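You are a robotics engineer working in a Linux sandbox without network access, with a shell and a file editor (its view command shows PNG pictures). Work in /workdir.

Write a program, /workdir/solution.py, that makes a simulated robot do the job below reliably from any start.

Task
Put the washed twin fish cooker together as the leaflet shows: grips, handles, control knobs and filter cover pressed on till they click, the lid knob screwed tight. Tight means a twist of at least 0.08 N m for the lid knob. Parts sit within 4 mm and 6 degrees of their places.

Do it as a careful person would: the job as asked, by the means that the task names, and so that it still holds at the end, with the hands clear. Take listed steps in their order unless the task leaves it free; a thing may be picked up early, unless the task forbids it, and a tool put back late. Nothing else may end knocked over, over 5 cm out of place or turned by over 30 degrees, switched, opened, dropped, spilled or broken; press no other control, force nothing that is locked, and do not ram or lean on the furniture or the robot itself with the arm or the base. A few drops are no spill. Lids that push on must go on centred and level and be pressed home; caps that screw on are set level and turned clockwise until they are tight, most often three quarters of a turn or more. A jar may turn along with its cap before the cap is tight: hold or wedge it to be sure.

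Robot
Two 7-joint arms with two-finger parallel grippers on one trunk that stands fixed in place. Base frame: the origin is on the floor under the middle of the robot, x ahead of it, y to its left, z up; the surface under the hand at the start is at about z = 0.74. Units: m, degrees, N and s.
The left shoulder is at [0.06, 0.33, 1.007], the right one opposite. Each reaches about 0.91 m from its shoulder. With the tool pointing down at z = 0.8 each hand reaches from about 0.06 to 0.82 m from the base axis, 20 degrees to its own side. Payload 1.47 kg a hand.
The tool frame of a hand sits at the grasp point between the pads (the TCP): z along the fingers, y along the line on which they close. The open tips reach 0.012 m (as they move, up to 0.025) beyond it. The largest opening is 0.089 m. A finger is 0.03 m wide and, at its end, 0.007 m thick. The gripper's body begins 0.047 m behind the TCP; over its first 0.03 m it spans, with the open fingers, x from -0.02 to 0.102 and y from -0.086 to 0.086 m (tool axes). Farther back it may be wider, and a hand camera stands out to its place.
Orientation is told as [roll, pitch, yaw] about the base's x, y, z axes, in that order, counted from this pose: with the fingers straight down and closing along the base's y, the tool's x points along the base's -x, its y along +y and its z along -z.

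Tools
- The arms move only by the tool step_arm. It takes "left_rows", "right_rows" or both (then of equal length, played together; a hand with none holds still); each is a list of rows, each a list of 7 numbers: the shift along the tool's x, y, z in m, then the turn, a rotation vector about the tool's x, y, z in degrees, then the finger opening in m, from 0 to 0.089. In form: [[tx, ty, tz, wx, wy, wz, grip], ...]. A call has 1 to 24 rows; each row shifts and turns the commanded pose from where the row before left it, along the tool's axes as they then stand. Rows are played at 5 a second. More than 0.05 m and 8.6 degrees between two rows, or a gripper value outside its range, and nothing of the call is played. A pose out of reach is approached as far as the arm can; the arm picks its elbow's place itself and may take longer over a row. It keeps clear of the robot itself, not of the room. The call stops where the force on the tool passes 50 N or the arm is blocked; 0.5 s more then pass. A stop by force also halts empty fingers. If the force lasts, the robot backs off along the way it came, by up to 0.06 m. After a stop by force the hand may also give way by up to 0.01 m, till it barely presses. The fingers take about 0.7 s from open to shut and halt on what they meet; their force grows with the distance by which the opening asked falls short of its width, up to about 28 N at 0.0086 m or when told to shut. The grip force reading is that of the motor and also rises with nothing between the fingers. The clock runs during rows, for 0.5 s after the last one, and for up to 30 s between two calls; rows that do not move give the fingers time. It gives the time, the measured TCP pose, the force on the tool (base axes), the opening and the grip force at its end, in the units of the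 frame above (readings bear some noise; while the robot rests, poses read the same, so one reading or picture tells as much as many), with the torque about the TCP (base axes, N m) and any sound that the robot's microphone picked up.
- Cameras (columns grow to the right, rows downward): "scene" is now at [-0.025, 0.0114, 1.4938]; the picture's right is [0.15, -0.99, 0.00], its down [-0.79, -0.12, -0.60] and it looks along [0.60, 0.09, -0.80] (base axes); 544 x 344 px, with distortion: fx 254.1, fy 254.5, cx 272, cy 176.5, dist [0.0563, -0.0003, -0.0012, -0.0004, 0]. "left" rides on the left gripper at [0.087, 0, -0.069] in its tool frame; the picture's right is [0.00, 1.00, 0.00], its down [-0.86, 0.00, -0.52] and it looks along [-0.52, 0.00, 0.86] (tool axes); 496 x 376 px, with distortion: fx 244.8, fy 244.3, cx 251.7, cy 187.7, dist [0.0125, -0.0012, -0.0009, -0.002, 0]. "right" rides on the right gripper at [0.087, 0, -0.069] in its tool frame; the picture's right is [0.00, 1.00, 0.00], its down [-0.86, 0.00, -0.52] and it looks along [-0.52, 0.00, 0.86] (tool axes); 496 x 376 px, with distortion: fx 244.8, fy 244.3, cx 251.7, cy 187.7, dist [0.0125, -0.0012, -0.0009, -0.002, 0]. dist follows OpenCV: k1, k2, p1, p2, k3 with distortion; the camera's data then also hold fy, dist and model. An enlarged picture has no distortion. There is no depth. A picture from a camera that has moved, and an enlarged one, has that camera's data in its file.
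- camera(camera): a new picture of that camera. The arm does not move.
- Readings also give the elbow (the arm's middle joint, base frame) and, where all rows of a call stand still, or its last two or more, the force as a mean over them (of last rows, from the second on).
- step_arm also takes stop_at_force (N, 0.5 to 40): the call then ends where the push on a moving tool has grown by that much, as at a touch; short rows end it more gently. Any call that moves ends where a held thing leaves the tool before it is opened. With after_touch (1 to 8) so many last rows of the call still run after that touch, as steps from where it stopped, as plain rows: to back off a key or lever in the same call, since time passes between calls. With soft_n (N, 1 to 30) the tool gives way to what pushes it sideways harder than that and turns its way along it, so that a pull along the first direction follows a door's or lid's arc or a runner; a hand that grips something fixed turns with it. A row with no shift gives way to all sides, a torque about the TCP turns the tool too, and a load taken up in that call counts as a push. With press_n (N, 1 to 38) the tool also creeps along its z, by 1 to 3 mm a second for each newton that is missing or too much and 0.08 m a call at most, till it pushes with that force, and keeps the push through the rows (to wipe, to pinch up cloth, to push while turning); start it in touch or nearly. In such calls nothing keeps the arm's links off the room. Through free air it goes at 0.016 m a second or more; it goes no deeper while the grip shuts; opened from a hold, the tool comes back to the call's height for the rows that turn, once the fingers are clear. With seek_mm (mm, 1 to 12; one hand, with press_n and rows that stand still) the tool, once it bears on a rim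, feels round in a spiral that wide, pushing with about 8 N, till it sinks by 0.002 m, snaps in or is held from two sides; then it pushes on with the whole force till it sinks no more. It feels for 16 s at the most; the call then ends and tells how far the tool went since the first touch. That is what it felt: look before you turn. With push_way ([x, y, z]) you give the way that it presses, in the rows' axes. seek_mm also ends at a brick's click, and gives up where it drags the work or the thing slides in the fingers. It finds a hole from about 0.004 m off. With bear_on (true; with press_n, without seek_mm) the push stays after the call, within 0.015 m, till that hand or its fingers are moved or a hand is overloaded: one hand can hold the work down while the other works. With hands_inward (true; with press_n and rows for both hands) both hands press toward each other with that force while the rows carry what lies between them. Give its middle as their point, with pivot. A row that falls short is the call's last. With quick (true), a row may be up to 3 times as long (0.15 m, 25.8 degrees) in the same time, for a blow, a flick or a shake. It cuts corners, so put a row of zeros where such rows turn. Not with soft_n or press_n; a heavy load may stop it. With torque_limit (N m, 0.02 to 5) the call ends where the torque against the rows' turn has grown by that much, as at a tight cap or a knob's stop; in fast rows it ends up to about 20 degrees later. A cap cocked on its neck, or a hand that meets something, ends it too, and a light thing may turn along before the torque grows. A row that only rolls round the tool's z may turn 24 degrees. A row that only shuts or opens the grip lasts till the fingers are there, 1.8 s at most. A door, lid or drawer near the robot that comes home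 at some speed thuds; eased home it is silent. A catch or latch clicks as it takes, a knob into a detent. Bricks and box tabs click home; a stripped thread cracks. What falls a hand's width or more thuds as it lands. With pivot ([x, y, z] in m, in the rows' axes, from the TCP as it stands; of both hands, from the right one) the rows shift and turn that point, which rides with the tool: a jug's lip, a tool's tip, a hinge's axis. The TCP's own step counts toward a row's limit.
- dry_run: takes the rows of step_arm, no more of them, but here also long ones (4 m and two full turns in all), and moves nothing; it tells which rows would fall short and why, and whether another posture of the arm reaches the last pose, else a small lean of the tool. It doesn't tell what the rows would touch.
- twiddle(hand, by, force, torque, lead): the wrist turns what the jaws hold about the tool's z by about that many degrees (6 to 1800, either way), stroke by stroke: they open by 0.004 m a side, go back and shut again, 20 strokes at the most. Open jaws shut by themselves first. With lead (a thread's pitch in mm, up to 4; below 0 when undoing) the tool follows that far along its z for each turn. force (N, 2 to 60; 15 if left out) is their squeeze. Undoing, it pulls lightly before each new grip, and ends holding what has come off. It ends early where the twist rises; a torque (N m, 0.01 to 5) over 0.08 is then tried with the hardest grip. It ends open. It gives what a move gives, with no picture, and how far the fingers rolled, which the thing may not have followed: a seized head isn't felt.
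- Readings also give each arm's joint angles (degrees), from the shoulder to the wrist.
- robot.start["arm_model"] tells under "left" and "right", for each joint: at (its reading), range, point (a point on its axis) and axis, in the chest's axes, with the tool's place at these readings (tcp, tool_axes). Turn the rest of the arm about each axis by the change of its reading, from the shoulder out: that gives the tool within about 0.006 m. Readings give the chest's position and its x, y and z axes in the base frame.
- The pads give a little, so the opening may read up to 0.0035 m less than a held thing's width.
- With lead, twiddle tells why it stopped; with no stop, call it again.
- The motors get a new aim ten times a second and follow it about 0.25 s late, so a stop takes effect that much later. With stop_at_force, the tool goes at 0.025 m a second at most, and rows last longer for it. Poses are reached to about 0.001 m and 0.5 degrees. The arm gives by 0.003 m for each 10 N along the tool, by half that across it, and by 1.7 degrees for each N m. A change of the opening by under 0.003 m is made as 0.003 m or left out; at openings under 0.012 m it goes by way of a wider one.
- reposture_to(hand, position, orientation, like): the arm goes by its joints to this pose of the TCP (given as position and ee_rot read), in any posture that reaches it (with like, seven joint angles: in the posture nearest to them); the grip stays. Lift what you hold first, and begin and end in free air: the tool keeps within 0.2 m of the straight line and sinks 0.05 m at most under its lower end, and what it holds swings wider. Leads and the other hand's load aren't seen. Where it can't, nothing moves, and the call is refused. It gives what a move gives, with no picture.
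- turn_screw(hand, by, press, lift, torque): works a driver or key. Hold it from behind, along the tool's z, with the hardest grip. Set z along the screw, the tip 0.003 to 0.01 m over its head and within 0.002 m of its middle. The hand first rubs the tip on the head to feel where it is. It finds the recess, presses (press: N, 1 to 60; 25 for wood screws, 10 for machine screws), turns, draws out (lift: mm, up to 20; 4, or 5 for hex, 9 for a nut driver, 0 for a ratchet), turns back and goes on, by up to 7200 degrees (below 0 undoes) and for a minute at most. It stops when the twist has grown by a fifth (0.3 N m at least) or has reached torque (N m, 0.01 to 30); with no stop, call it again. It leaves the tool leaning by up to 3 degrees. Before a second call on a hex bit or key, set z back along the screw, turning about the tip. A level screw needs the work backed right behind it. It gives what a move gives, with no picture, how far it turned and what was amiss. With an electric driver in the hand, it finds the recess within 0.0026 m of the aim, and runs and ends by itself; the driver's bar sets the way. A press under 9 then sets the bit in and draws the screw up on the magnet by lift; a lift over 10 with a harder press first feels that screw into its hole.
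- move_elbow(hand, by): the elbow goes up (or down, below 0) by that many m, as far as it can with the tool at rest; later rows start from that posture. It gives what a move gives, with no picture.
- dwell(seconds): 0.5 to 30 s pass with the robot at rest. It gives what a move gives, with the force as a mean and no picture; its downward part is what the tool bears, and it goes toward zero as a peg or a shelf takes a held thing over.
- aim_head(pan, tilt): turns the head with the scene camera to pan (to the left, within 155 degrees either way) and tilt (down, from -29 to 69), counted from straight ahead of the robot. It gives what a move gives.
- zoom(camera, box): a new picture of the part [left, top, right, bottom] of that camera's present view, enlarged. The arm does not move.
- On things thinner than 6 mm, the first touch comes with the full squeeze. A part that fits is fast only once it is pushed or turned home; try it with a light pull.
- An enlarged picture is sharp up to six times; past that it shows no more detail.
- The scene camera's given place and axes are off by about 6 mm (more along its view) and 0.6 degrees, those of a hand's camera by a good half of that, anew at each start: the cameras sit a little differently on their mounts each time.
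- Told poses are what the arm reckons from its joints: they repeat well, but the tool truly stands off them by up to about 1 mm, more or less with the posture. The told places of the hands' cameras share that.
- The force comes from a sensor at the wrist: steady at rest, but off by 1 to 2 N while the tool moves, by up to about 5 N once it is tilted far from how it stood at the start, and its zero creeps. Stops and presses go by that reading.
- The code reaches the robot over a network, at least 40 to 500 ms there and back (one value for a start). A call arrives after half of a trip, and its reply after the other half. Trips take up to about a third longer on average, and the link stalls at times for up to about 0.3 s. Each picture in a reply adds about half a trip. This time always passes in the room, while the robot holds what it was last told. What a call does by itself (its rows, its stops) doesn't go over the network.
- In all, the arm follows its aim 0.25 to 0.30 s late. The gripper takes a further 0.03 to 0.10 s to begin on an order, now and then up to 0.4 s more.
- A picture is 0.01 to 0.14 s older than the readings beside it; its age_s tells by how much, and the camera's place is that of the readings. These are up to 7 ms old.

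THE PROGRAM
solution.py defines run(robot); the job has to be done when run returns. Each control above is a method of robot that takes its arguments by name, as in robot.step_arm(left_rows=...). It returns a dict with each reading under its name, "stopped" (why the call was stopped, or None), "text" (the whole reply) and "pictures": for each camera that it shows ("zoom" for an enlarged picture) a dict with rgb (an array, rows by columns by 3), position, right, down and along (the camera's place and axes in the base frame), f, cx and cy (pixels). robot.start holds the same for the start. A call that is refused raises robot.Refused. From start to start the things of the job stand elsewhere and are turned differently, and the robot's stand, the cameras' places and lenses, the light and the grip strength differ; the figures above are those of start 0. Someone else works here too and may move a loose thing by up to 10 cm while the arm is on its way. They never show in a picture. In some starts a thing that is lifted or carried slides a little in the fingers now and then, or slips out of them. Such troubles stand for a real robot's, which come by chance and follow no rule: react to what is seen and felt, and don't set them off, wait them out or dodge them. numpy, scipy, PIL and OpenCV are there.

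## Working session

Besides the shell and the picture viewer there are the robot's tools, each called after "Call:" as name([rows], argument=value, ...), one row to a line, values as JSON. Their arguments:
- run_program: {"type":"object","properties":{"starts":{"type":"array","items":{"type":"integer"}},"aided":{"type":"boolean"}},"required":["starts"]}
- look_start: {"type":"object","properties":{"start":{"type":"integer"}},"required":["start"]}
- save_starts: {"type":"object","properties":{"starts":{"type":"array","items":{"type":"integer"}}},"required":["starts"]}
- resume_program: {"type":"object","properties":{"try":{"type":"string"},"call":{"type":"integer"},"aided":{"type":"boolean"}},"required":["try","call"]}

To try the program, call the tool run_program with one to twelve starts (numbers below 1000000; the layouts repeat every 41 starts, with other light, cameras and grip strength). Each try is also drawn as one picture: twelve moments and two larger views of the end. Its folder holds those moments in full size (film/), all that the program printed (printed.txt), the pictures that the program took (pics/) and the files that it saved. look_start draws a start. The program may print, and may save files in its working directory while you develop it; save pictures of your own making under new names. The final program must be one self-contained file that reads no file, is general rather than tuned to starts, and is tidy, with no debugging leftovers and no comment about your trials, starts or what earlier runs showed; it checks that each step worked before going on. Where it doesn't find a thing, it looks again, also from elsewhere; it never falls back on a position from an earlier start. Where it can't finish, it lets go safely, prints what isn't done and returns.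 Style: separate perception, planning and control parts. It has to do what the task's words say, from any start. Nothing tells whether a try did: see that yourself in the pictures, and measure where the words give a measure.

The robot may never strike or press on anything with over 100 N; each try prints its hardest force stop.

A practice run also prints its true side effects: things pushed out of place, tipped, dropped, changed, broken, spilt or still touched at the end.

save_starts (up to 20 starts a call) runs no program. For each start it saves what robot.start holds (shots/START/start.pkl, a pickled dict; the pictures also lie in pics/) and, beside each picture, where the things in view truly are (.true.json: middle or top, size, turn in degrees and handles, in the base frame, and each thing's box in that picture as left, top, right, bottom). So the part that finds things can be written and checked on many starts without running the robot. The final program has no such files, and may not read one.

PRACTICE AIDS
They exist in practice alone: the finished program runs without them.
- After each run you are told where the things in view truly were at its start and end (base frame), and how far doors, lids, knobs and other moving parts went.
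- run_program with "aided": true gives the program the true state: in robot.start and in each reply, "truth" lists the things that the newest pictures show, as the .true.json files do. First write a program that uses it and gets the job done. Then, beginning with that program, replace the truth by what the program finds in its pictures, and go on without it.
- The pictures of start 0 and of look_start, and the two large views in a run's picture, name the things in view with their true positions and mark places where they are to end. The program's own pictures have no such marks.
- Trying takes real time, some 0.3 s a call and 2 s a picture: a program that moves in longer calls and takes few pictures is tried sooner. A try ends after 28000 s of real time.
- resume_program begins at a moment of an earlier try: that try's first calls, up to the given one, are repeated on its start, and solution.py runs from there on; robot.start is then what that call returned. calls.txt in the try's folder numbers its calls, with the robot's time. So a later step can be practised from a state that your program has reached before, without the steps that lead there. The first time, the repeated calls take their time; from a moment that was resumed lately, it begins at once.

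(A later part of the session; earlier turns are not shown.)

```bash
cd /workdir && cat src/f_arm.py src/h_control.py
```

```text
# ======================================================================================
# Planning: postures, routes and grasps
# ======================================================================================


class Setback(Exception):
    """Something did not go as planned."""


def signed_angle(a, b, axis):
    return np.degrees(np.arctan2(dot(np.cross(a, b), axis), dot(a, b)))[..., 0]


class Arm:
    """The kinematics of one arm, taken from the robot's own description.

    The swivels are how far its elbow may be swung to the left from straight up, the best first.
    """

    BALL = 0.057

    def __init__(self, start, side, swivels):
        self.swivels = swivels
        description = start["arm_model"][side]
        chest = pose(start["chest position"], np.array(start["chest axes"]).T)
        self.limits = np.array(description["range"], float) + (8, -8)
        self.limits[3] += (-8, 0)
        points = apply(chest, description["point"])
        axes = unit(np.array(description["axis"]) @ chest[:3, :3].T)
        undo = np.eye(4)
        for i, reading in enumerate(description["at"]):
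            points[i], axes[i] = apply(undo, points[i]), undo[:3, :3] @ axes[i]
            undo = about(points[i], turn(axes[i], -reading)) @ undo
        self.points, self.axes, self.shoulder = points, axes, points[0]
        self.twists = np.zeros((7, 4, 4))
        self.twists[:, :3, :3], self.twists[:, :3, 3] = np.cross(np.eye(3), axes[:, None]), np.cross(points, axes)
        self.stretched = undo @ chest @ pose(description["tcp"], np.array(description["tool_axes"]).T)
        self.sense = np.sign(axes[:, 1] + axes[:, 2])
        self.upper, self.fore = (points[3] - points[0])[::2], (points[4] - points[3])[::2]
        self.hand = (self.stretched[:3, 3] - points[4])[::2]
        inward = -np.sign(self.shoulder[1])
        halts = [self.facing_out(self.shoulder + (ahead, inward * aside, 0.12), 25)
                 for ahead, aside in ((0.42, 0.1), (0.38, 0.28), (0.55, 0.2))]
        self.vias = [np.array([0, 0, 0, 100, 0, 70, 0]), *self.solve(halts)[0]]

    def links(self, joints):
        """How each link is moved from the stretched posture, for rows of joint angles."""
        angles = np.radians(np.atleast_2d(joints))[..., None, None]
        moves = np.eye(4) + np.sin(angles) * self.twists + (1 - np.cos(angles)) * (self.twists @ self.twists)
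        for i in range(1, 7):
            moves[:, i] = moves[:, i - 1] @ moves[:, i]
        return moves

    def tools(self, joints):
        return self.links(joints)[:, 6] @ self.stretched

    def balls(self, joints):
        """The middles of balls that cover the elbow, the forearm and the wrist."""
        elbow, wrist, across = self.points[3], self.points[4], self.axes[3]
        marks = [(3, elbow + share * (wrist - elbow) + side * width * across)
                 for share, width in ((0, 0.08), (0, 0), (0.25, 0.04), (0.5, 0.01)) for side in (-1, 1)]
        marks += [(4, wrist + side * 0.05 * across - back * UP) for side in (-1, 1) for back in (0, 0.08)]
        marks += [(5, self.points[6] - 0.07 * UP)]
        moves = self.links(joints)
        return np.stack([moves[:, link, :3] @ np.r_[point, 1] for link, point in marks], 1)

    def allows(self, joints):
        return ((joints > self.limits[:, 0]) & (joints < self.limits[:, 1])).all(-1)

    def track(self, joints, tools):
        """The postures that the arm passes through when rows take it along the poses: it moves its joints least."""
        result = []
        for goal in tools:
            for _ in range(2):
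                moves = self.links(joints)[0]
                tool = moves[6] @ self.stretched
                axes = (moves[:, :3, :3] @ self.axes[..., None])[..., 0]
                points = (moves[:, :3, :3] @ self.points[..., None])[..., 0] + moves[:, :3, 3]
                jacobian = np.c_[np.cross(axes, tool[:3, 3] - points), axes].T
                step = jacobian.T @ np.linalg.solve(jacobian @ jacobian.T + 1e-5 * np.eye(6), difference(goal, tool))
                joints = joints + np.degrees(step)
            result.append(joints)
        return np.array(result)

    def solve(self, tools, swivel=None):
        """The postures for tool poses, and the reach that is left to spare in each."""
        swivel = np.radians(self.swivels[0] if swivel is None else swivel)
        tools = np.reshape(tools, (-1, 4, 4))
        forward = tools[:, :3, 2]
        heel = tools[:, :3, 3] - self.hand[1] * forward
        upper, fore = np.linalg.norm(self.upper), np.linalg.norm(self.fore)
        pitch_axis = unit(np.cross(heel - self.shoulder, forward))
        for _ in range(8):
            wrists = heel - self.hand[0] * np.cross(pitch_axis, forward)
            span = np.linalg.norm(wrists - self.shoulder, axis=1, keepdims=True)
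            line = (wrists - self.shoulder) / span
            level = unit(np.cross(UP, line))
            lift = np.cos(swivel) * np.cross(line, level) + np.sin(swivel) * level
            hinge = np.cross(lift, line)
            cosine = np.clip((upper ** 2 + span ** 2 - fore ** 2) / (2 * upper * span), -1, 1)
            elbows = self.shoulder + upper * (cosine * line + np.sqrt(1 - cosine ** 2) * lift)
            upper_axis = self._roll_axis(unit(elbows - self.shoulder), hinge, self.upper)
            fore_axis = self._roll_axis(unit(wrists - elbows), hinge, self.fore)
            pitch_axis = unit(np.cross(fore_axis, forward) + 0.15 * pitch_axis)
        shoulder_axis = unit(np.cross(UP, upper_axis) + 1e-6 * hinge)
        shoulder_axis *= np.sign(dot(shoulder_axis, hinge))
        joints = np.stack([signed_angle(np.array([0, 1.0, 0]), shoulder_axis, UP),
                           signed_angle(UP, upper_axis, shoulder_axis),
                           signed_angle(shoulder_axis, hinge, upper_axis),
                           signed_angle(upper_axis, fore_axis, hinge),
                           signed_angle(hinge, pitch_axis, fore_axis),
                           signed_angle(fore_axis, forward, pitch_axis),
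                           signed_angle(pitch_axis, -tools[:, :3, 1], forward)], 1)
        return joints * self.sense, upper + fore - span[:, 0]

    @staticmethod
    def _roll_axis(direction, hinge, link):
        """The roll axis of a link whose far joint is set off to the side."""
        side, length = unit(link)
        return length * direction - side * np.cross(hinge, direction)

    def facing_out(self, position, lean=0.0, spin=0.0):
        """The tool leaning outward at a position. Without spin its camera is on the far side."""
        rotation = turn(UP, heading(position - self.shoulder)) @ turn((0, 1, 0), -lean) @ turn(UP, 180 - spin)
        return pose(position, rotation) @ DOWN

    def arc(self, start, goal, count=0):
        """Poses round the shoulder from start to goal, with the wrist turned the way that its range allows."""
        ends = []
        for tool in (start, goal):
            out = tool[:3, 3] - self.shoulder
            relative = inverse(self.facing_out(tool[:3, 3])) @ tool
            spin = heading((relative[0, 0] + relative[1, 1], relative[1, 0] - relative[0, 1]))
            tilt = Rotation.from_matrix(turn(UP, -spin) @ relative[:3, :3]).as_rotvec()
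            ends.append(np.r_[heading(out), spin, np.hypot(*out[:2]), out[2], tilt])
        change = np.abs(ends[1] - ends[0])
        count = count or int(max(change[0] / 2, change[1] / 6, change[2:4].max() / 0.02, change[4:].max() / 0.1)) + 1
        return np.array([self.facing_out(self.shoulder + turn(UP, azimuth) @ (radius, 0, height), 0, spin)
                         @ nudged(np.eye(4), np.r_[0, 0, 0, tilt])
                         for azimuth, spin, radius, height, *tilt in np.linspace(*ends, count + 1)[1:]])

    def within_reach(self, tools, pivot, spare):
        """The poses kept off the shoulder, and leant outward about a point in the tool's frame as far as needed."""
        tools = np.reshape(tools, (-1, 4, 4)).copy()
        out = (tools[:, :3, 3] - self.shoulder) * (1, 1, 0)
        nearest = np.interp(tools[:, 2, 3] - self.shoulder[2], (-0.13, 0.0), (0.15, 0.30))
        tools[:, :3, 3] += unit(out) * np.maximum(nearest - np.linalg.norm(out, axis=1), 0)[:, None]
        leans = np.arange(0, 61, 4.0)
        for i in np.flatnonzero(self.solve(tools)[1] < spare):
            def leant(angle):
                return about(apply(tools[i], pivot), turn(np.cross(out[i], UP), angle)) @ tools[i]
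            slacks = np.maximum.accumulate(self.solve([leant(angle) for angle in leans])[1])
            tools[i] = leant(np.interp(spare, slacks, leans))
        return tools


# ======================================================================================
# Control: moving, feeling and looking with the hands
# ======================================================================================


@dataclass(frozen=True)
class Pace:
    """The longest shift and turn of one row."""
    shift: float
    turn: float


BRISK, STEADY, GENTLE, CREEP = Pace(0.04, 8.0), Pace(0.025, 6.0), Pace(0.01, 2.5), Pace(0.0025, 1.5)


class Link:
    """The robot, its newest readings and the clicks that it has heard."""

    def __init__(self, robot):
        self.robot, self.readings = robot, robot.start
        self.clicked = False

    def call(self, tool, **arguments):
        """Makes a call. A part has clicked from when it snaps on till when it pops off."""
        self.readings = getattr(self.robot, tool)(**arguments)
        for sound in re.findall(r"\b(snap|click|pop)", self.readings["text"].partition("heard:")[2].partition("\n")[0]):
            self.clicked = sound != "pop"
        return self.readings

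    def picture(self, camera, box=None):
        if box is None:
            return self.robot.camera(camera=camera)["pictures"][camera]
        return self.robot.zoom(camera=camera, box=box)["pictures"]["zoom"]


def roll_pitch_yaw(rotation):
    yaw = heading(rotation[:, 0])
    pitch = heading((np.hypot(*rotation[:2, 0]), -rotation[2, 0]))
    rest = turn((0, 1, 0), -pitch) @ turn(UP, -yaw) @ rotation
    return [float(heading(rest[1:, 1])), float(pitch), float(yaw)]


class Hand:
    """One arm with its gripper and camera. Its home is out of the other arm's way."""

    def __init__(self, link, side, swivels, home, lean):
        self.link, self.side = link, side
        self.arm = Arm(link.readings, side, swivels)
        self.home = self.arm.facing_out(self.arm.shoulder + home, lean)
        self.camera = Camera(link.readings["pictures"][side], self.pose)
        self.opening, self.load, self.gripped = WIDEST, None, None

    def read(self, name):
        return np.array(self.link.readings[f"{self.side}_{name}"])

    @property
    def pose(self):
        return pose(self.read("position"), Rotation.from_euler("xyz", self.read("ee_rot"), degrees=True).as_matrix()) @ DOWN

    @property
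    def joints(self):
        return self.read("joint angles")

    @property
    def width(self):
        return float(np.clip(self.read("gripper_width"), 0, WIDEST))

    def inward(self, point):
        """The level direction from a point to the shoulder."""
        return unit((self.arm.shoulder - point) * (1, 1, 0))

    def play(self, steps, **options):
        """Plays steps along the tool's axes. Tells whether a touch that was asked for has ended them."""
        rows = [[*map(float, step), float(self.opening)] for step in steps]
        stopped = self.link.call("step_arm", **{f"{self.side}_rows": rows}, **options)["stopped"]
        if stopped and not (options and "force" in stopped or "seek_mm" in options):
            raise Setback(f"the {self.side} hand was {stopped}")
        return bool(stopped)

    def follow(self, path, pace, **options):
        """Moves through the poses, easing in and out. Tells whether it ended at a touch."""
        path = [self.pose, *path]
        steps = np.array([difference(b, a) for a, b in itertools.pairwise(path)])
        lengths = np.maximum(np.linalg.norm(steps[:, :3], axis=1) / pace.shift,
                             np.degrees(np.linalg.norm(steps[:, 3:], axis=1)) / pace.turn)
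        marks = np.r_[0, np.cumsum(lengths + 1e-9)]
        for begin, end in itertools.pairwise(np.linspace(0, marks[-1], int(marks[-1] / 20) + 2)):
            count = int(np.ceil(end - begin))
            shares = np.r_[0.3, 0.7, np.ones(count - 2), 0.7, 0.3] if count > 2 else np.ones(count)
            places = np.interp(begin + (end - begin) * np.cumsum(shares) / shares.sum(), marks, np.arange(len(marks)))
            legs = np.minimum(places.astype(int), len(steps) - 1)
            poses = [self.pose] + [nudged(path[leg], steps[leg] * (place - leg)) for leg, place in zip(legs, places)]
            moves = [difference(inverse(a) @ b, np.eye(4)) for a, b in itertools.pairwise(poses)]
            if self.play([np.r_[move[:3], np.degrees(move[3:])] for move in moves] + [np.zeros(6)], **options):
                return True
        return False

    def move(self, goal, pace=GENTLE, **options):
        """Goes straight to the pose and corrects what the readings show to be left. Tells whether it touched."""
        for _ in range(3):
            if alike(self.pose, goal, 0.9 * MM, 0.6):
                break
            if self.follow([goal], pace, **options):
                return True
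        return False

    def swing(self, goal, posture):
        """Goes by the joints, in parts short enough for the tool to stay near the straight line."""
        halfway = (self.joints + posture) / 2
        middle, ends = self.arm.tools(halfway)[0], np.array([self.pose[:3, 3], goal[:3, 3]])
        divisible = np.abs(posture - self.joints).max() > 20
        if not divisible or (np.linalg.norm(middle[:3, 3] - ends.mean(0)) < 0.15 and middle[2, 3] > ends[:, 2].min() - 0.03):
            try:
                stopped = self.link.call("reposture_to", hand=self.side, position=goal[:3, 3].tolist(),
                                         orientation=roll_pitch_yaw((goal @ DOWN)[:3, :3]), like=posture.tolist())["stopped"]
            except self.link.robot.Refused as refusal:
                if not divisible:
                    raise Setback(f"the {self.side} arm can't swing there: {refusal}") from refusal
            else:
                if stopped:
                    raise Setback(f"the {self.side} hand was {stopped}")
                return
        self.swing(middle, halfway)
        self.swing(goal, posture)

    def travel(self, legs):
        for leg in legs:
            if leg.swing:
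                self.swing(leg.tools[-1], leg.joints[-1])
            elif not all(alike(self.pose, tool, MM, 1) for tool in leg.tools):
                self.follow(leg.tools, STEADY if self.load else BRISK)

    def grip(self, opening):
        self.opening = min(opening, WIDEST)
        if abs(self.width - self.opening) > 1.5 * MM:
            self.play([np.zeros(6)])

    def hold(self, thing):
        """Notes what the hand holds from now on and how it has gripped that, or that it holds nothing."""
        if self.load and self.load.base is self:
            self.load.attach(None)
        self.load = thing
        if thing:
            thing.attach(self)
            self.gripped = thing.offset

    def back_off(self, distance):
        self.move(self.pose @ pose((0, 0, -distance)), STEADY)

    def press(self, force, lean=0.3, **options):
        """Pushes down with the force and eases off again. A lean toward the shoulder makes up for the arm's give."""
        way = unit(lean * self.inward(self.pose[:3, 3]) - UP) @ self.pose[:3, :3]
        self.play([np.zeros(6)] * 6, press_n=force, push_way=way.tolist(), **options)
        self.play([np.zeros(6)] * 6, press_n=1, push_way=way.tolist())

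    def twiddle(self, angle, torque, lead):
        """Turns what the jaws hold. Tells by how much, and whether it has become tight."""
        text = self.link.call("twiddle", hand=self.side, by=angle, force=15, torque=torque, lead=lead)["text"]
        self.opening = self.width
        rolled = re.search(r"fingers rolled: (-?[\d.]+)", text)
        return float(rolled[1]) if rolled else 0.0, "rose to the torque" in text

    def look(self, points=None):
        """A new view, enlarged to the points if any are given."""
        picture = self.link.picture(self.side, None if points is None else self.camera.box_around(points, self.pose))
        return View(picture, self.camera, self.pose, [(gripper_boxes(self.width)[:9] + np.array([[-2], [2]]) * MM, self.pose)])
```

```bash
cd /workdir && cat src/e_search.py
```

```text
class Chart:
    """Views laid onto level planes over a patch of the room and averaged, for matching outlines seen from above."""

    def __init__(self, views, low, high, cell):
        self.views, self.low, self.cell = views, np.array(low, float), cell
        self.shape = tuple(fft.next_fast_len(int(n)) for n in (np.array(high) - low) / cell)
        self.features = [self._features(view) for view in views]
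        self.spectra = {}

    def _features(self, view):
        """For each pixel the doubled heading of its edge and its colour classes, times its weight, and the weight."""
        cell = self.cell * view.f / (view.eye[2] - MAT_TOP)
        image = cv2.GaussianBlur(view.smooth, (0, 0), max(0.3 * cell - 0.5, 0.1))
        slopes = np.stack([cv2.Sobel(image, -1, *order) for order in ((1, 0), (0, 1))], -1) / 8
        energy = (slopes ** 2).sum(-1)
        level = unit(view.gradient(np.indices(view.size).T[:, :, None], slopes)[..., :2]) @ (1, 1j)
        edges = (level ** 2 * energy).mean(2) / (energy.mean(2) + max(0.7, 4 * np.median(energy)))
        weight = np.zeros(view.size[::-1], np.float32)
        weight[3:-3, 3:-3] = 1
        for boxes, place in view.blockers:
            for pixels, depths in zip(*view.project(apply(place, corners(boxes)))):
                if depths.min() > 0.01:
                    cv2.fillConvexPoly(weight, cv2.convexHull(pixels.astype(np.int32)), 0)
        rays = unit(np.dstack([np.indices(view.size).T - view.centre, np.full_like(weight, view.f)]))
        weight = cv2.erode(weight, np.ones((7, 7))) * np.maximum(-rays @ view.pose[2, :3], 0) ** 3
        layers = np.dstack([2.5 * edges.real, 2.5 * edges.imag, colour_classes(view.rgb, view.white), np.ones_like(weight)])
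        return cv2.GaussianBlur((layers * weight[..., None]).astype(np.float32), (0, 0), 0.8 * cell)

    def level(self, z):
        """The mean features on the plane at that height: edges first, then the colour classes."""
        total = 0
        for view, features in zip(self.views, self.features):
            to_room = np.array([[0, self.cell, self.low[0]], [self.cell, 0, self.low[1]], [0, 0, z]])
            to_room[:, 2] -= view.eye
            warp = view.pinhole @ view.pose[:3, :3].T @ to_room
            total = total + cv2.warpPerspective(features, warp, self.shape[::-1], flags=cv2.INTER_LINEAR | cv2.WARP_INVERSE_MAP)
        mean = total[..., :-1] / (total[..., -1:] + 0.1)
        return [mean[..., 0] + 1j * mean[..., 1], *mean[..., 2:].transpose(2, 0, 1)]

    def matches(self, kind, rest, floor):
        """Matches (score, pose) for a kind of thing that lies in a given way at a given height, the best first."""
        points, weights, layers = template(kind.shape, rest)
        heights = MAT_TOP + np.round((points[:, 2] + floor - MAT_TOP) / (8 * MM)) * 8 * MM
        radius = np.linalg.norm(points[:, :2], axis=1).max()
        span = kind.yaws or (0, kind.period if abs(rest[2, 2]) > 0.99 else 360)
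        yaws = np.arange(*span, min(np.degrees(1.7 * self.cell / radius), 12))
        best, best_yaw = np.full(self.shape, -np.inf), np.zeros(self.shape)
        for yaw in yaws:
            spin = np.exp(1j * np.radians(yaw))
            cells = points[:, :2] @ (1, 1j) * spin / self.cell
            cells = np.round([cells.real, cells.imag]).astype(int) % np.array(self.shape)[:, None]
            spectrum = 0
            for z, layer in set(zip(heights, layers)):
                chosen = (heights == z) & (layers == layer)
                stamp = np.zeros(self.shape, np.complex64)
                np.add.at(stamp, tuple(cells[:, chosen]), weights[chosen] * (1 if layer else spin ** 2))
                if (z, layer) not in self.spectra:
                    self.spectra[z, layer] = fft.fft2(self.level(z)[layer])
                spectrum = spectrum + self.spectra[z, layer] * fft.fft2(stamp).conj()
            score = fft.ifft2(spectrum).real
            best_yaw[score > best], best = yaw, np.maximum(best, score)
        peaks = np.argwhere(best == cv2.dilate(best, np.ones((7, 7))))
        peaks = peaks[np.argsort(-best[tuple(peaks.T)])[:60]]
        return [(best[tuple(peak)], flat(*(self.low + peak * self.cell), floor, best_yaw[tuple(peak)]) @ rest) for peak in peaks]


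def resting(kind, roll, pitch=0):
    """The pose of a thing that lies turned about its x and y axes, with its lowest point at height 0."""
    rotation = turn((0, 1, 0), pitch) @ turn((1, 0, 0), roll)
    return pose(-UP * (corners(kind.shape.boxes) @ rotation[2]).min(), rotation)


def template(shape, rest):
    """The edge points and spots that show from above, their weights and their layers in a chart."""
    points, weights = [], []
    for eye in itertools.product((-0.08, 0.08), (-0.08, 0.08), (0.6,)):
        rows, local = showing_edges(shape, apply(inverse(rest), eye))[:2]
        points.append(apply(rest, local))
        weights.append(-((rows[:, 3:6] @ rest[:2, :3].T @ (1, 1j)) ** 2))
    points, weights = np.vstack(points), np.concatenate(weights)
    bands = np.round(points[:, 2] / 0.015).astype(int)
    keep = np.bincount(bands - bands.min(), np.abs(weights))[bands - bands.min()] > 0.015 * np.abs(weights).sum()
    points, weights = points[keep], weights[keep] / np.abs(weights[keep]).sum()
    spots = np.full(len(shape.spots), 0.5 / max(len(shape.spots), 1))
    return (np.vstack([points, apply(rest, shape.spots)]), np.r_[weights, spots],
            np.r_[np.zeros(len(points), int), 1 + shape.colours])


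def best_views(thing, views, count):
    """The views that show the thing largest, one for each place of a camera."""
    def size(view):
        return view.shows(thing.corners).mean() * view.f / np.linalg.norm(thing.middle - view.eye)
    chosen = []
    for view in sorted(views, key=size, reverse=True):
        if len(chosen) < count and size(view) > 0 and all(np.linalg.norm(view.eye - v.eye) > 0.01 for v in chosen):
            chosen.append(view)
    return chosen


def turn_to_pointer(knob, views, things):
    """Turns a knob's pose to the line on its top."""
    angles = np.arange(0, 360, 2)
    sines, cosines = np.sin(np.radians(angles)), np.cos(np.radians(angles))
    local = np.array([np.c_[r * sines, -r * cosines, np.full(len(angles), 17.2)] for r in range(5, 12)])
    points, total = apply(knob.pose, local * MM), np.zeros(len(angles))
    for view in views:
        colours = view.sample(view.smooth, view.project(points)[0])
        sides = [np.roll(colours, steps, 1) - colours for steps in (-11, 11)]
        ridge = np.sqrt(np.maximum(sides[0] * sides[1], 0)).mean(2)
        shown = view.shows(points.reshape(-1, 3), [thing for thing in things if thing is not knob])
        total += np.median(ridge * shown.reshape(ridge.shape), 0)
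    total = sum(np.roll(total, steps) for steps in range(-3, 4))
    line = Thing(POINTER, knob.pose @ flat(0, 0, 0, angles[total.argmax()]))
    fit({line: doubt(1, 0.1, 0.1, 12)}, views, [], (1.5, 1, 1, 0.7))
    knob.pose = knob.pose @ flat(0, 0, 0, yaw_of(inverse(knob.pose) @ line.pose))


class Scene:
    """What is known about the room: the parts, and the fixtures that are to be left alone."""

    SHOWS, LIKELY, SURE = 0.22, 0.3, 0.45

    def __init__(self):
        self.parts, self.fixtures = [], []

    def all(self, kind):
        return [thing for thing in self.parts + self.fixtures if thing.kind is kind]

    def space(self, without=None):
        return Space([(thing.boxes, thing.pose) for thing in self.parts + self.fixtures if not thing.borne_by([without])])

    def on_table(self, points, margin=0.0):
        table = self.all(TABLE)[0]
        return (np.abs(apply(inverse(table.pose), points)[..., :2]) < table.boxes[0, 1, :2] - margin).all(-1)

    def mat_depths(self, points):
        """How far inside the rim of a mat the points lie. Off the mats that is negative."""
        depths = [(mat.boxes[0, 1, :2] - np.abs(apply(inverse(mat.pose), points)[..., :2])).min(-1)
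                  for mat in self.all(WIDE_MAT) + self.all(NARROW_MAT)]
        return np.max(depths + [np.full(points.shape[:-1], -1.0)], 0)

    def vacant(self, thing):
        """Whether a thing that seems to be seen is over the table, and not where another is known to be."""
        if thing.kind is TABLE:
            return True
        peers = self.all(thing.kind) if thing.kind.fixed else self.parts
        bodies = [(other.hull if other.kind is thing.kind else other.boxes, other.pose)
                  for other in peers + self.all(LEAFLET) + self.all(STAND)]
        core = np.linspace((*thing.middle[:2], thing.bottom + 2 * MM), thing.middle, 4)
        return self.on_table(thing.middle) and not (bodies and Space(bodies).distance(core).min() < 0)

    def score(self, thing, support, views):
        """How well a thing matches the views. None can reach into the table."""
        possible = thing.kind.fixed or ramp(thing.bottom, TABLE_TOP - 0.012, TABLE_TOP - 0.005)
        return possible * support * (0.3 + 0.7 * colour_match(thing, views, self.parts))

    def sight(self, kind, chart, views):
        """The best match for a kind of thing that isn't known yet, and its score."""
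        best, size = (None, 0.0), np.ptp(kind.shape.boxes[..., :2])
        for angle, floor in itertools.product(kind.rests, kind.floors):
            guesses = (Thing(kind, place) for _, place in chart.matches(kind, resting(kind, angle), floor))
            for thing in itertools.islice(filter(self.vacant, guesses), 4 if size > 0.1 else 8):
                close = best_views(thing, views, 4)
                if kind.fixed:
                    support = fit({thing: doubt(15, 0.3, 0.05, 3)}, close, self.parts, (14, 12, 9, 6, 4, 3))
                else:
                    support = fit({thing: doubt(6, 6, np.degrees(0.008 / size), 8)}, close, self.parts, (8, *WIDE[:-1]))
                score = self.score(thing, support[thing], close)
                if score > best[1] and self.vacant(thing):
                    best = thing, score
        return best

    def find(self, kinds, views, low, high, cell):
        """Looks in the views for those things of the kinds that aren't known yet."""
        chart = Chart([view for view in views if view.whole], low, high, cell)
        for kind in kinds:
            for _ in range(kind.count - len(self.all(kind))):
                thing, score = self.sight(kind, chart, views)
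                if score > (0.1 if kind.fixed else self.LIKELY):
                    (self.fixtures if kind.fixed else self.parts).append(thing)
                    if kind.stand:
                        self.fixtures.append(Thing(kind.stand, thing.pose))
                        self.fixtures[-1].attach(thing)

    def trace(self, kind, chart, views):
        """Like sight, for a thing that has fallen: it may lie on any face, or lean, on whatever stands there."""
        space, best = self.space(), (None, 0.0)
        tops = space.tops(chart.low + np.indices(chart.shape).T[::3, ::3] * chart.cell, 0, TABLE_TOP + 0.2)
        levels = np.unique(np.round((tops[(tops > TABLE_TOP - MM) & (tops < TABLE_TOP + 0.2)] - TABLE_TOP) / (8 * MM)))
        for attitude in [(angle, 0) for angle in kind.rests] + list(kind.tumbles):
            matches = [match for level in levels
                       for match in chart.matches(kind, resting(kind, *attitude), TABLE_TOP + level * 8 * MM)[:20]]
            places = np.array([place for _, place in sorted(matches, key=lambda match: -match[0])])
            guesses = []
            for place in places[np.abs(space.clearance(places, kind.shape.boxes, 0.02) - 2 * MM) < 9 * MM]:
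                if len(guesses) < 6 and not any(alike(place, guess.pose, 6 * MM, 20) for guess in guesses):
                    guesses += filter(self.vacant, [Thing(kind, place)])
            for thing in guesses:
                score = self.measure_fallen(thing, best_views(thing, views, 4))
                if score > best[1]:
                    best = thing, score
        return best

    def measure_fallen(self, thing, views):
        """Refines the pose of a thing that may lean any way. Returns how well it matches the views."""
        space, free = self.space(thing), doubt(5, 5, 10, 8)

        def borne(place):
            return -9 * MM < space.clearance(place, thing.boxes, 0.01)[0] < 5 * MM

        share = fit({thing: free}, views, self.parts, WIDE)[thing]
        if share > self.SHOWS / 2:
            guesses = [(place, free, WIDE, 0.1) for place in leaning(thing.pose)]
            share = fit_best(thing, guesses + [(thing.pose, free, NARROW, 0)], views, self.parts, borne)
        return borne(thing.pose) * self.score(thing, share, views) * (1 - showing_through(thing, views, self.parts))

    def let_fall(self, thing):
        """Supposes a thing that is no longer held to lie on what is below it."""
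        top = self.space(thing).tops(thing.middle[None], 0, thing.bottom)[0]
        thing.pose = thing.kind.at_rest(thing.pose)
        thing.pose = raised(thing.pose, min(max(top, TABLE_TOP) - thing.bottom, 0))

    def lies(self, thing):
        """The ways in which a thing may lie where it is, on a mat, off it or on its rim: (pose, doubt, handicap)."""
        def grounded(place, floor):
            return raised(place, floor - apply(place, corners(thing.boxes))[..., 2].min())

        level, middle = thing.kind.at_rest(thing.pose), thing.middle
        points = apply(level, corners(thing.boxes).reshape(-1, 3))
        depths = self.mat_depths(points[points[:, 2] < points[:, 2].min() + 4 * MM])
        result = [(grounded(level, MAT_TOP), doubt(4, 0.2, 0.1, 6), 0.3 * (depths.max() < -5 * MM)),
                  (grounded(level, TABLE_TOP), doubt(4, 0.2, 0.1, 6), 0.3 * (depths.max() > 5 * MM))]
        if depths.max() > -5 * MM and self.mat_depths(middle) < 5 * MM:
            inward = self.mat_depths(middle + MM * np.eye(3)) - self.mat_depths(middle)
            lean = min(np.degrees(np.arctan2(MAT_TOP - TABLE_TOP, -depths.min())), 30)
            result += [(grounded(place, TABLE_TOP), doubt(4, 0.7, 0.4 * lean, 6), 0.06)
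                       for place in (thing.pose, about(middle, turn(np.cross(inward, UP), lean)) @ level)]
        return result

    def measure(self, thing, views, reaches=WIDE):
        """Refines the pose of a loose thing. Returns how well it matches the views."""
        if thing.bottom > MAT_TOP + 0.015:
            fit({thing: doubt(2, 0.5, 1, 3)}, views, self.parts, NARROW)
        else:
            free = doubt(4, 3, np.degrees(0.005 / np.ptp(thing.boxes[..., :2])), 6)
            fit({thing: free}, views, self.parts, reaches)
            guesses = [(place, its_doubt, reaches, handicap) for place, its_doubt, handicap in self.lies(thing)]
            fit_best(thing, guesses + [(thing.pose, free, NARROW, 0.35)], views, self.parts)
        sliding = doubt(3, 0.1, 0.1, 2)
        guesses = [(place, sliding, NARROW, 0.02) for place in beside(thing.pose)]
        share = fit_best(thing, guesses + [(thing.pose, sliding, NARROW, 0)], views, self.parts)
        if thing.kind.pointer and thing.pose[2, 2] > 0.5:
            turn_to_pointer(thing, views, self.parts)
            share = fit({thing: doubt(1, 0.2, 0.1, 0.1)}, views, self.parts, NARROW)[thing]
        return self.score(thing, share, views)

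    def calibrate(self, views):
        """Fits the cameras of the views, which are known to see their fingers right, along with the parts."""
        for reaches in (WIDE, NARROW):
            doubts = {view.camera: doubt_at_pads(view.camera.pose, np.eye(4), WIDEST, (0.4, 0.4, 0.4), (0.4, 0.4, 0.4))
                      for view in views}
            for part in self.parts:
                self.measure(part, best_views(part, views, 4), reaches)
                if alike(part.pose, part.kind.at_rest(part.pose), MM, 0.5):
                    doubts[part] = doubt(4, 0.3, 0.1, 3)
            fit(doubts, views, self.parts, reaches)

    def survey_table(self, views):
        """Measures the table, and with it the walls, from near by."""
        table = self.all(TABLE)[0]
        places = [table.pose, *beside(table.pose, 0.01), *beside(table.pose, 0.025, 8)]
        fit_best(table, [(place, doubt(25, 0.3, 0.05, 2), (20, 14, 10, 7, 5, 4, 3), 0) for place in places], views, self.parts)

    def refind(self, thing, views, radius, fallen=False):
        """Measures a thing, and looks around it in case that it has been moved. Returns how well it matches."""
        measure, search = (self.measure_fallen, self.trace) if fallen else (self.measure, self.sight)
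        score, everything = measure(thing, best_views(thing, views, 4) if fallen else views), self.parts
        riders = [part for part in self.parts if part.borne_by([thing])]
        size = np.ptp(thing.boxes[..., :2])
        chart = Chart([view for view in views if view.whole], thing.middle[:2] - radius - size,
                      thing.middle[:2] + radius + size, 3 * MM if size + radius > 0.2 else 2 * MM)
        self.parts = [part for part in everything if part not in riders]
        rival, rival_score = search(merged(thing, riders) if len(riders) > 1 else thing.kind, chart, views)
        self.parts = everything
        if rival_score > max(score + 0.1, self.LIKELY):
            thing.pose = thing.kind.turned_like(rival.pose, thing.pose)
            score = rival_score if fallen else measure(thing, views)
        return score

    def gauge(self, thing, views, pushed=True):
        """Refines the pose of the cooker or of a part in it, which may have been pushed. Tells whether it shows."""
        before, height = thing.pose, (thing.base.pose @ thing.seat)[2, 3] if thing.base else TABLE_TOP
        place, play = flat(*before[:2, 3], height, yaw_of(before)), (0.1, 0.03)
        guesses = [(place, doubt(1, *play, 0.4), NARROW, 0)]
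        if pushed:
            guesses += [(guess, doubt(4, *play, 2), WIDE, 0.08 if guess is place else 0.15) for guess in (place, *beside(place))]
        shows = bool(views) and fit_best(thing, guesses, views, self.parts) > self.SHOWS
        if not shows:
            thing.pose = before
        elif thing.kind.pointer:
            turn_to_pointer(thing, views, self.parts)
        return shows

    def sits(self, thing, views, drop):
        """Whether a gauged part shows in its seat, and isn't caught on the way that it had to drop."""
        guesses = [(thing.pose, doubt(1, 0.1, 0.1, 0.4), NARROW, 0)]
        if drop:
            caught = [raised(thing.pose, drop), *leaning(raised(thing.pose, drop / 2), np.degrees(drop / 0.05))]
            guesses += [(place, doubt(3, 1, 3, 4), WIDE, 0.25) for place in caught]
        shows = fit_best(thing, guesses, views, self.parts) > self.SHOWS
        return shows and alike(thing.offset, thing.seat, 8 * MM, 8) and (thing.offset - thing.seat)[2, 3] < 3 * MM

    def gauge_load(self, hand, views):
        """Checks whether what a hand holds has slid down or turned between the pads. Returns its share found."""
        load, gripped = hand.load, hand.pose @ hand.gripped
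        pads = apply(hand.pose, (0, 0, tip_reach(hand.width) - 0.008))

        def plausible(place):
            slide = apply(place @ inverse(gripped), pads) - pads
            return slide[2] < 1.2 * MM and np.linalg.norm(slide[:2]) < 2.5 * MM

        firm = doubt_at_pads(load.pose, hand.pose, hand.width, (0.1, 0.1, 0.1), (0.1, 0.1, 0.1))
        loose = doubt_at_pads(load.pose, hand.pose, hand.width, (1, 0.5, 2), (1, 4, 1))
        guesses = [(gripped, firm, NARROW, 0), (load.pose, firm, NARROW, 0.1)]
        guesses += [(raised(gripped, -slide * MM), loose, WIDE, 0.2) for slide in (0, 4, 8)]
        share = fit_best(load, guesses, views, self.parts, plausible)
        if load.kind.pointer and load.pose[2, 2] > 0.5:
            turn_to_pointer(load, views[-1:], self.parts)
        return share
```

```bash
cd /workdir && cat tmp/rp.py && cat tmp/ed.py && cat tmp/lk.py && ls runs | tail -15
```

```text
"""replay helpers: views of a run by call number, snapshots, overlays"""
import sys,time,json,glob,pickle; sys.path.insert(0,'/workdir'); sys.path.insert(0,'/workdir/tmp')
import dev
exec(dev.source('h'))
KINDS={k.name:k for k in PARTS+[TABLE,WIDE_MAT,NARROW_MAT,LEAFLET,WALL,UNSEEN,STAND]}
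TN={'housing':'fish cooker housing','pot':'enamel oil pot','heater':'heater unit','guard':'element guard','basket':'small fry basket','lid':'fish cooker lid','red knob':'red heat knob','white knob':'white timer knob','handle':'basket handle'}
def tool_of(st,h): return pose(st[h+'_position'],Rotation.from_euler('xyz',st[h+'_ee_rot'],degrees=True).as_matrix())@DOWN
def mmv(v,d=1): return '('+' '.join(f'{x/MM:.{d}f}' for x in v)+')'
def ps(p,d=0): return f"{mmv(p[:3,3],d)}y{yaw_of(p):.{d}f}t{tilt_of(p):.{d}f}"
def dv(a,b,frame=None):
    d=difference(a,b); R=np.eye(3) if frame is None else frame[:3,:3].T
    return mmv(R@d[:3])+'['+' '.join(f'{x:.1f}' for x in np.degrees(R@d[3:]))+']'
def start_truth(n):
    out=[]
    for f in sorted(glob.glob(f'/workdir/shots/{n%41}/pics/*.true.json')): out+=json.load(open(f))['things']
    return out
def terr(th,truth,num=False):
    c=[t for t in truth if t['name']==TN.get(th.kind.name,th.kind.name)]
    if not c: return None if num else ''
    b=th.boxes; m=apply(th.pose,(b[:,0].min(0)+b[:,1].max(0))/2)
    t=min(c,key=lambda t:np.linalg.norm(m-t['centre']))
    if num: return np.r_[(m-t['centre'])/MM,wrapped(yaw_of(th.pose)-t['yaw'],max(th.kind.period,1)),tilt_of(th.pose)-t['tilt']]
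    return f"ERR{mmv(m-t['centre'],1)}y{wrapped(yaw_of(th.pose)-t['yaw'],max(th.kind.period,1)):.1f}t{tilt_of(th.pose):.0f}/{t['tilt']}"
class Run:
    def __init__(s,run,origin=None):
        s.dir=dev.folder(run); s.C=dev.calls(run,False); s.start=int(s.dir.split('start')[-1].split('_')[0])
        st=(dev.calls(origin,False) if origin else s.C)[0][2]; P={k:s.dec(p) for k,p in st['pictures'].items()}
        s.cams={h:Camera(P[h],tool_of(st,h)) for h in('left','right')}; s.first=P; s.looks=[]
        for c in s.cams.values(): c.told=c.pose
        try:
            with open(s.dir+'/looks.pkl','rb') as f:
                while True: s.looks.append(pickle.load(f))
        except (EOFError,FileNotFoundError): pass
    def dec(s,p): return {**p,'rgb':cv2.imdecode(p['png'],1)}
    def readings(s,n):
        while 'left_position' not in s.C[n][2]: n-=1
        return s.C[n][2]
    def truth(s,n):
        t=s.C[n][2].get('truth') or []
        return t.get('things',[]) if isinstance(t,dict) else t
    def pics(s,a=0,b=10**9,side=None): return [n for n,(k,kw,r) in enumerate(s.C) if k in('camera','zoom') and a<=n<=b and kw['camera']!='scene' and side in(None,kw['camera'])]
    def view(s,n):
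        k,kw,r=s.C[n]; h=kw['camera']; p=s.dec(list(r['pictures'].values())[0])
        if h=='scene': return View(p,Camera(p,np.eye(4)),np.eye(4))
        cam=s.cams[h]; T=tool_of(s.readings(n),h); w=s.readings(n)[h+'_gripper_width']
        v=View(p,cam,T,[(gripper_boxes(w)[:9]+np.array([[-2],[2]])*MM,T)]); v.n=n; v.side=h; v.width=w; return v
    def state(s,k): return pickle.load(open(f'{s.dir}/state_{k}.pkl','rb'))
    def scene(s,sn,mounts=True):
        al=[Thing(KINDS[n],p) for n,p,b,st in sn['things']]
        for t,(n,p,b,st) in zip(al,sn['things']): t.seat=st; t.attach(None if b is None else al[b])
        sc=Scene(); sc.parts,sc.fixtures=al[:sn['n']],al[sn['n']:]
        if mounts:
            for h,m in zip(('left','right'),sn['mounts']): s.cams[h].pose=m
        return sc
    def look(s,n): return [l for l in s.looks if l[1]<=n][-1]
def overlay(view,things,scale=1,gamma=0.7,reach=1.0,only=None,dot=5):
    im=((view.rgb[...,::-1]/255.)**gamma*255).astype('u1')
    if scale!=1: im=cv2.resize(im,None,fx=scale,fy=scale,interpolation=cv2.INTER_CUBIC)
    im=np.ascontiguousarray(im)
    for t in only or things:
        e=Edges(t,view,things)
        if len(e.local)<1: continue
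        pts,g,o,tr=e.measure(reach*MM)
        for p,k in zip(view.project(pts)[0],tr):
            q=(p+0.5)*scale-0.5; cv2.circle(im,(int(q[0]*8),int(q[1]*8)),dot,(0,255,0) if k>0.3 else (0,0,255),-1,cv2.LINE_AA,3)
    return im
def tile(ims,cols,name='tmp/m.png'):
    h=max(i.shape[0] for i in ims); w=max(i.shape[1] for i in ims); rows=-(-len(ims)//cols); out=np.zeros((rows*h,cols*w,3),'u1')
    for k,i in enumerate(ims): out[k//cols*h:k//cols*h+i.shape[0],k%cols*w:k%cols*w+i.shape[1]]=i
    cv2.imwrite('/workdir/'+name,out)
def crop(view,things,thing,px=220,size=None,only=None,plain=False):
    p,d=view.project(thing.middle); r=max(12,(size or np.ptp(thing.corners,axis=0).max()*0.9)*view.f/d); k=px/(2*r)
    v=overlay(view,things,k,only=only or [thing],dot=6) if not plain else cv2.resize(((view.rgb[...,::-1]/255.)**0.7*255).astype('u1'),None,fx=k,fy=k,interpolation=cv2.INTER_CUBIC)
    v=cv2.copyMakeBorder(v,px,px,px,px,0); c=((p+0.5)*k+px).astype(int).clip(px//2,np.array(v.shape[1::-1])-px//2-1)
    return v[c[1]-px//2:c[1]+px//2,c[0]-px//2:c[0]+px//2].copy()
def survey_views(R):
    end=[int(l.split()[0]) for l in open(R.dir+'/trace.txt') if 'mount left' in l][0]
    return [R.view(n) for n in R.pics(0,end)]
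def first_state(R): return R.state(0 if glob.glob(R.dir+'/state_0.pkl') else 'end')
class FakeLink:
    def __init__(s,R): s.readings={**R.C[0][2],'pictures':R.first}
def crew_at(R,n,sn=None):
    """hands, scene and planner as they were after call n"""
    L=FakeLink(R); H=[Hand(L,'left',(0,15,-15),(0.41,0.29,0.15),20),Hand(L,'right',*RIGHT)]
    L.readings=R.readings(n); sn=sn or R.look(n)[3]; S=R.scene(sn)
    for h,m in zip(H,sn['mounts']): h.camera.pose=m
    return H,S,Planner(S,H)
RIGHT=((30,44,17),(0.44,0.09,0.55),90)
import re,os
os.chdir('/workdir/src')
F={f[0]:f for f in os.listdir('.') if f.endswith('.py')}
def sub(k,old,new):
    s=open(F[k]).read(); assert s.count(old)==1,(k,s.count(old),old); open(F[k],'w').write(s.replace(old,new))
def fn(k,name,new):
    """replace a function / method ('Class.name' or 'name'); new='' deletes it"""
    s=open(F[k]).read(); start=0; ind=''
    if '.' in name:
        c,name=name.split('.'); start=re.search(rf'^class {c}\b',s,re.M).start(); ind='    '
    m=re.compile(rf'^{ind}(@[^\n]*\n{ind})?(def|class) {name}\b.*?(?=^{ind}\S|^\S|\Z)',re.S|re.M).search(s,start); assert m,(k,name)
    old=m.group(0); tail=old[len(old.rstrip('\n')):]
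    open(F[k],'w').write(s[:m.start()]+(new.strip('\n')+tail if new else '')+s[m.end():])
"""python lk.py RUN cols scale n.. : pictures with the estimate after that call overlaid"""
from rp import *
R=Run(sys.argv[1]); ims=[]
for a in sys.argv[4:]:
    n=int(a.rstrip('p')); l=[l for l in R.looks if n in [v[0] for v in l[2]]] or [R.look(n)]
    S=R.scene(l[-1][3]); v=R.view(n)
    ims.append(overlay(v,[] if a.endswith('p') else S.parts,float(sys.argv[3])))
    cv2.putText(ims[-1],str(n),(4,16),0,0.6,(0,255,255),2)
tile(ims,int(sys.argv[2]))
030_start58
030_start59
030_start60
031_start44
031_start46
031_start48
031_start49
031_start50
031_start51
031_start52
031_start53
031_start55
031_start56
031_start59
031_start60
```

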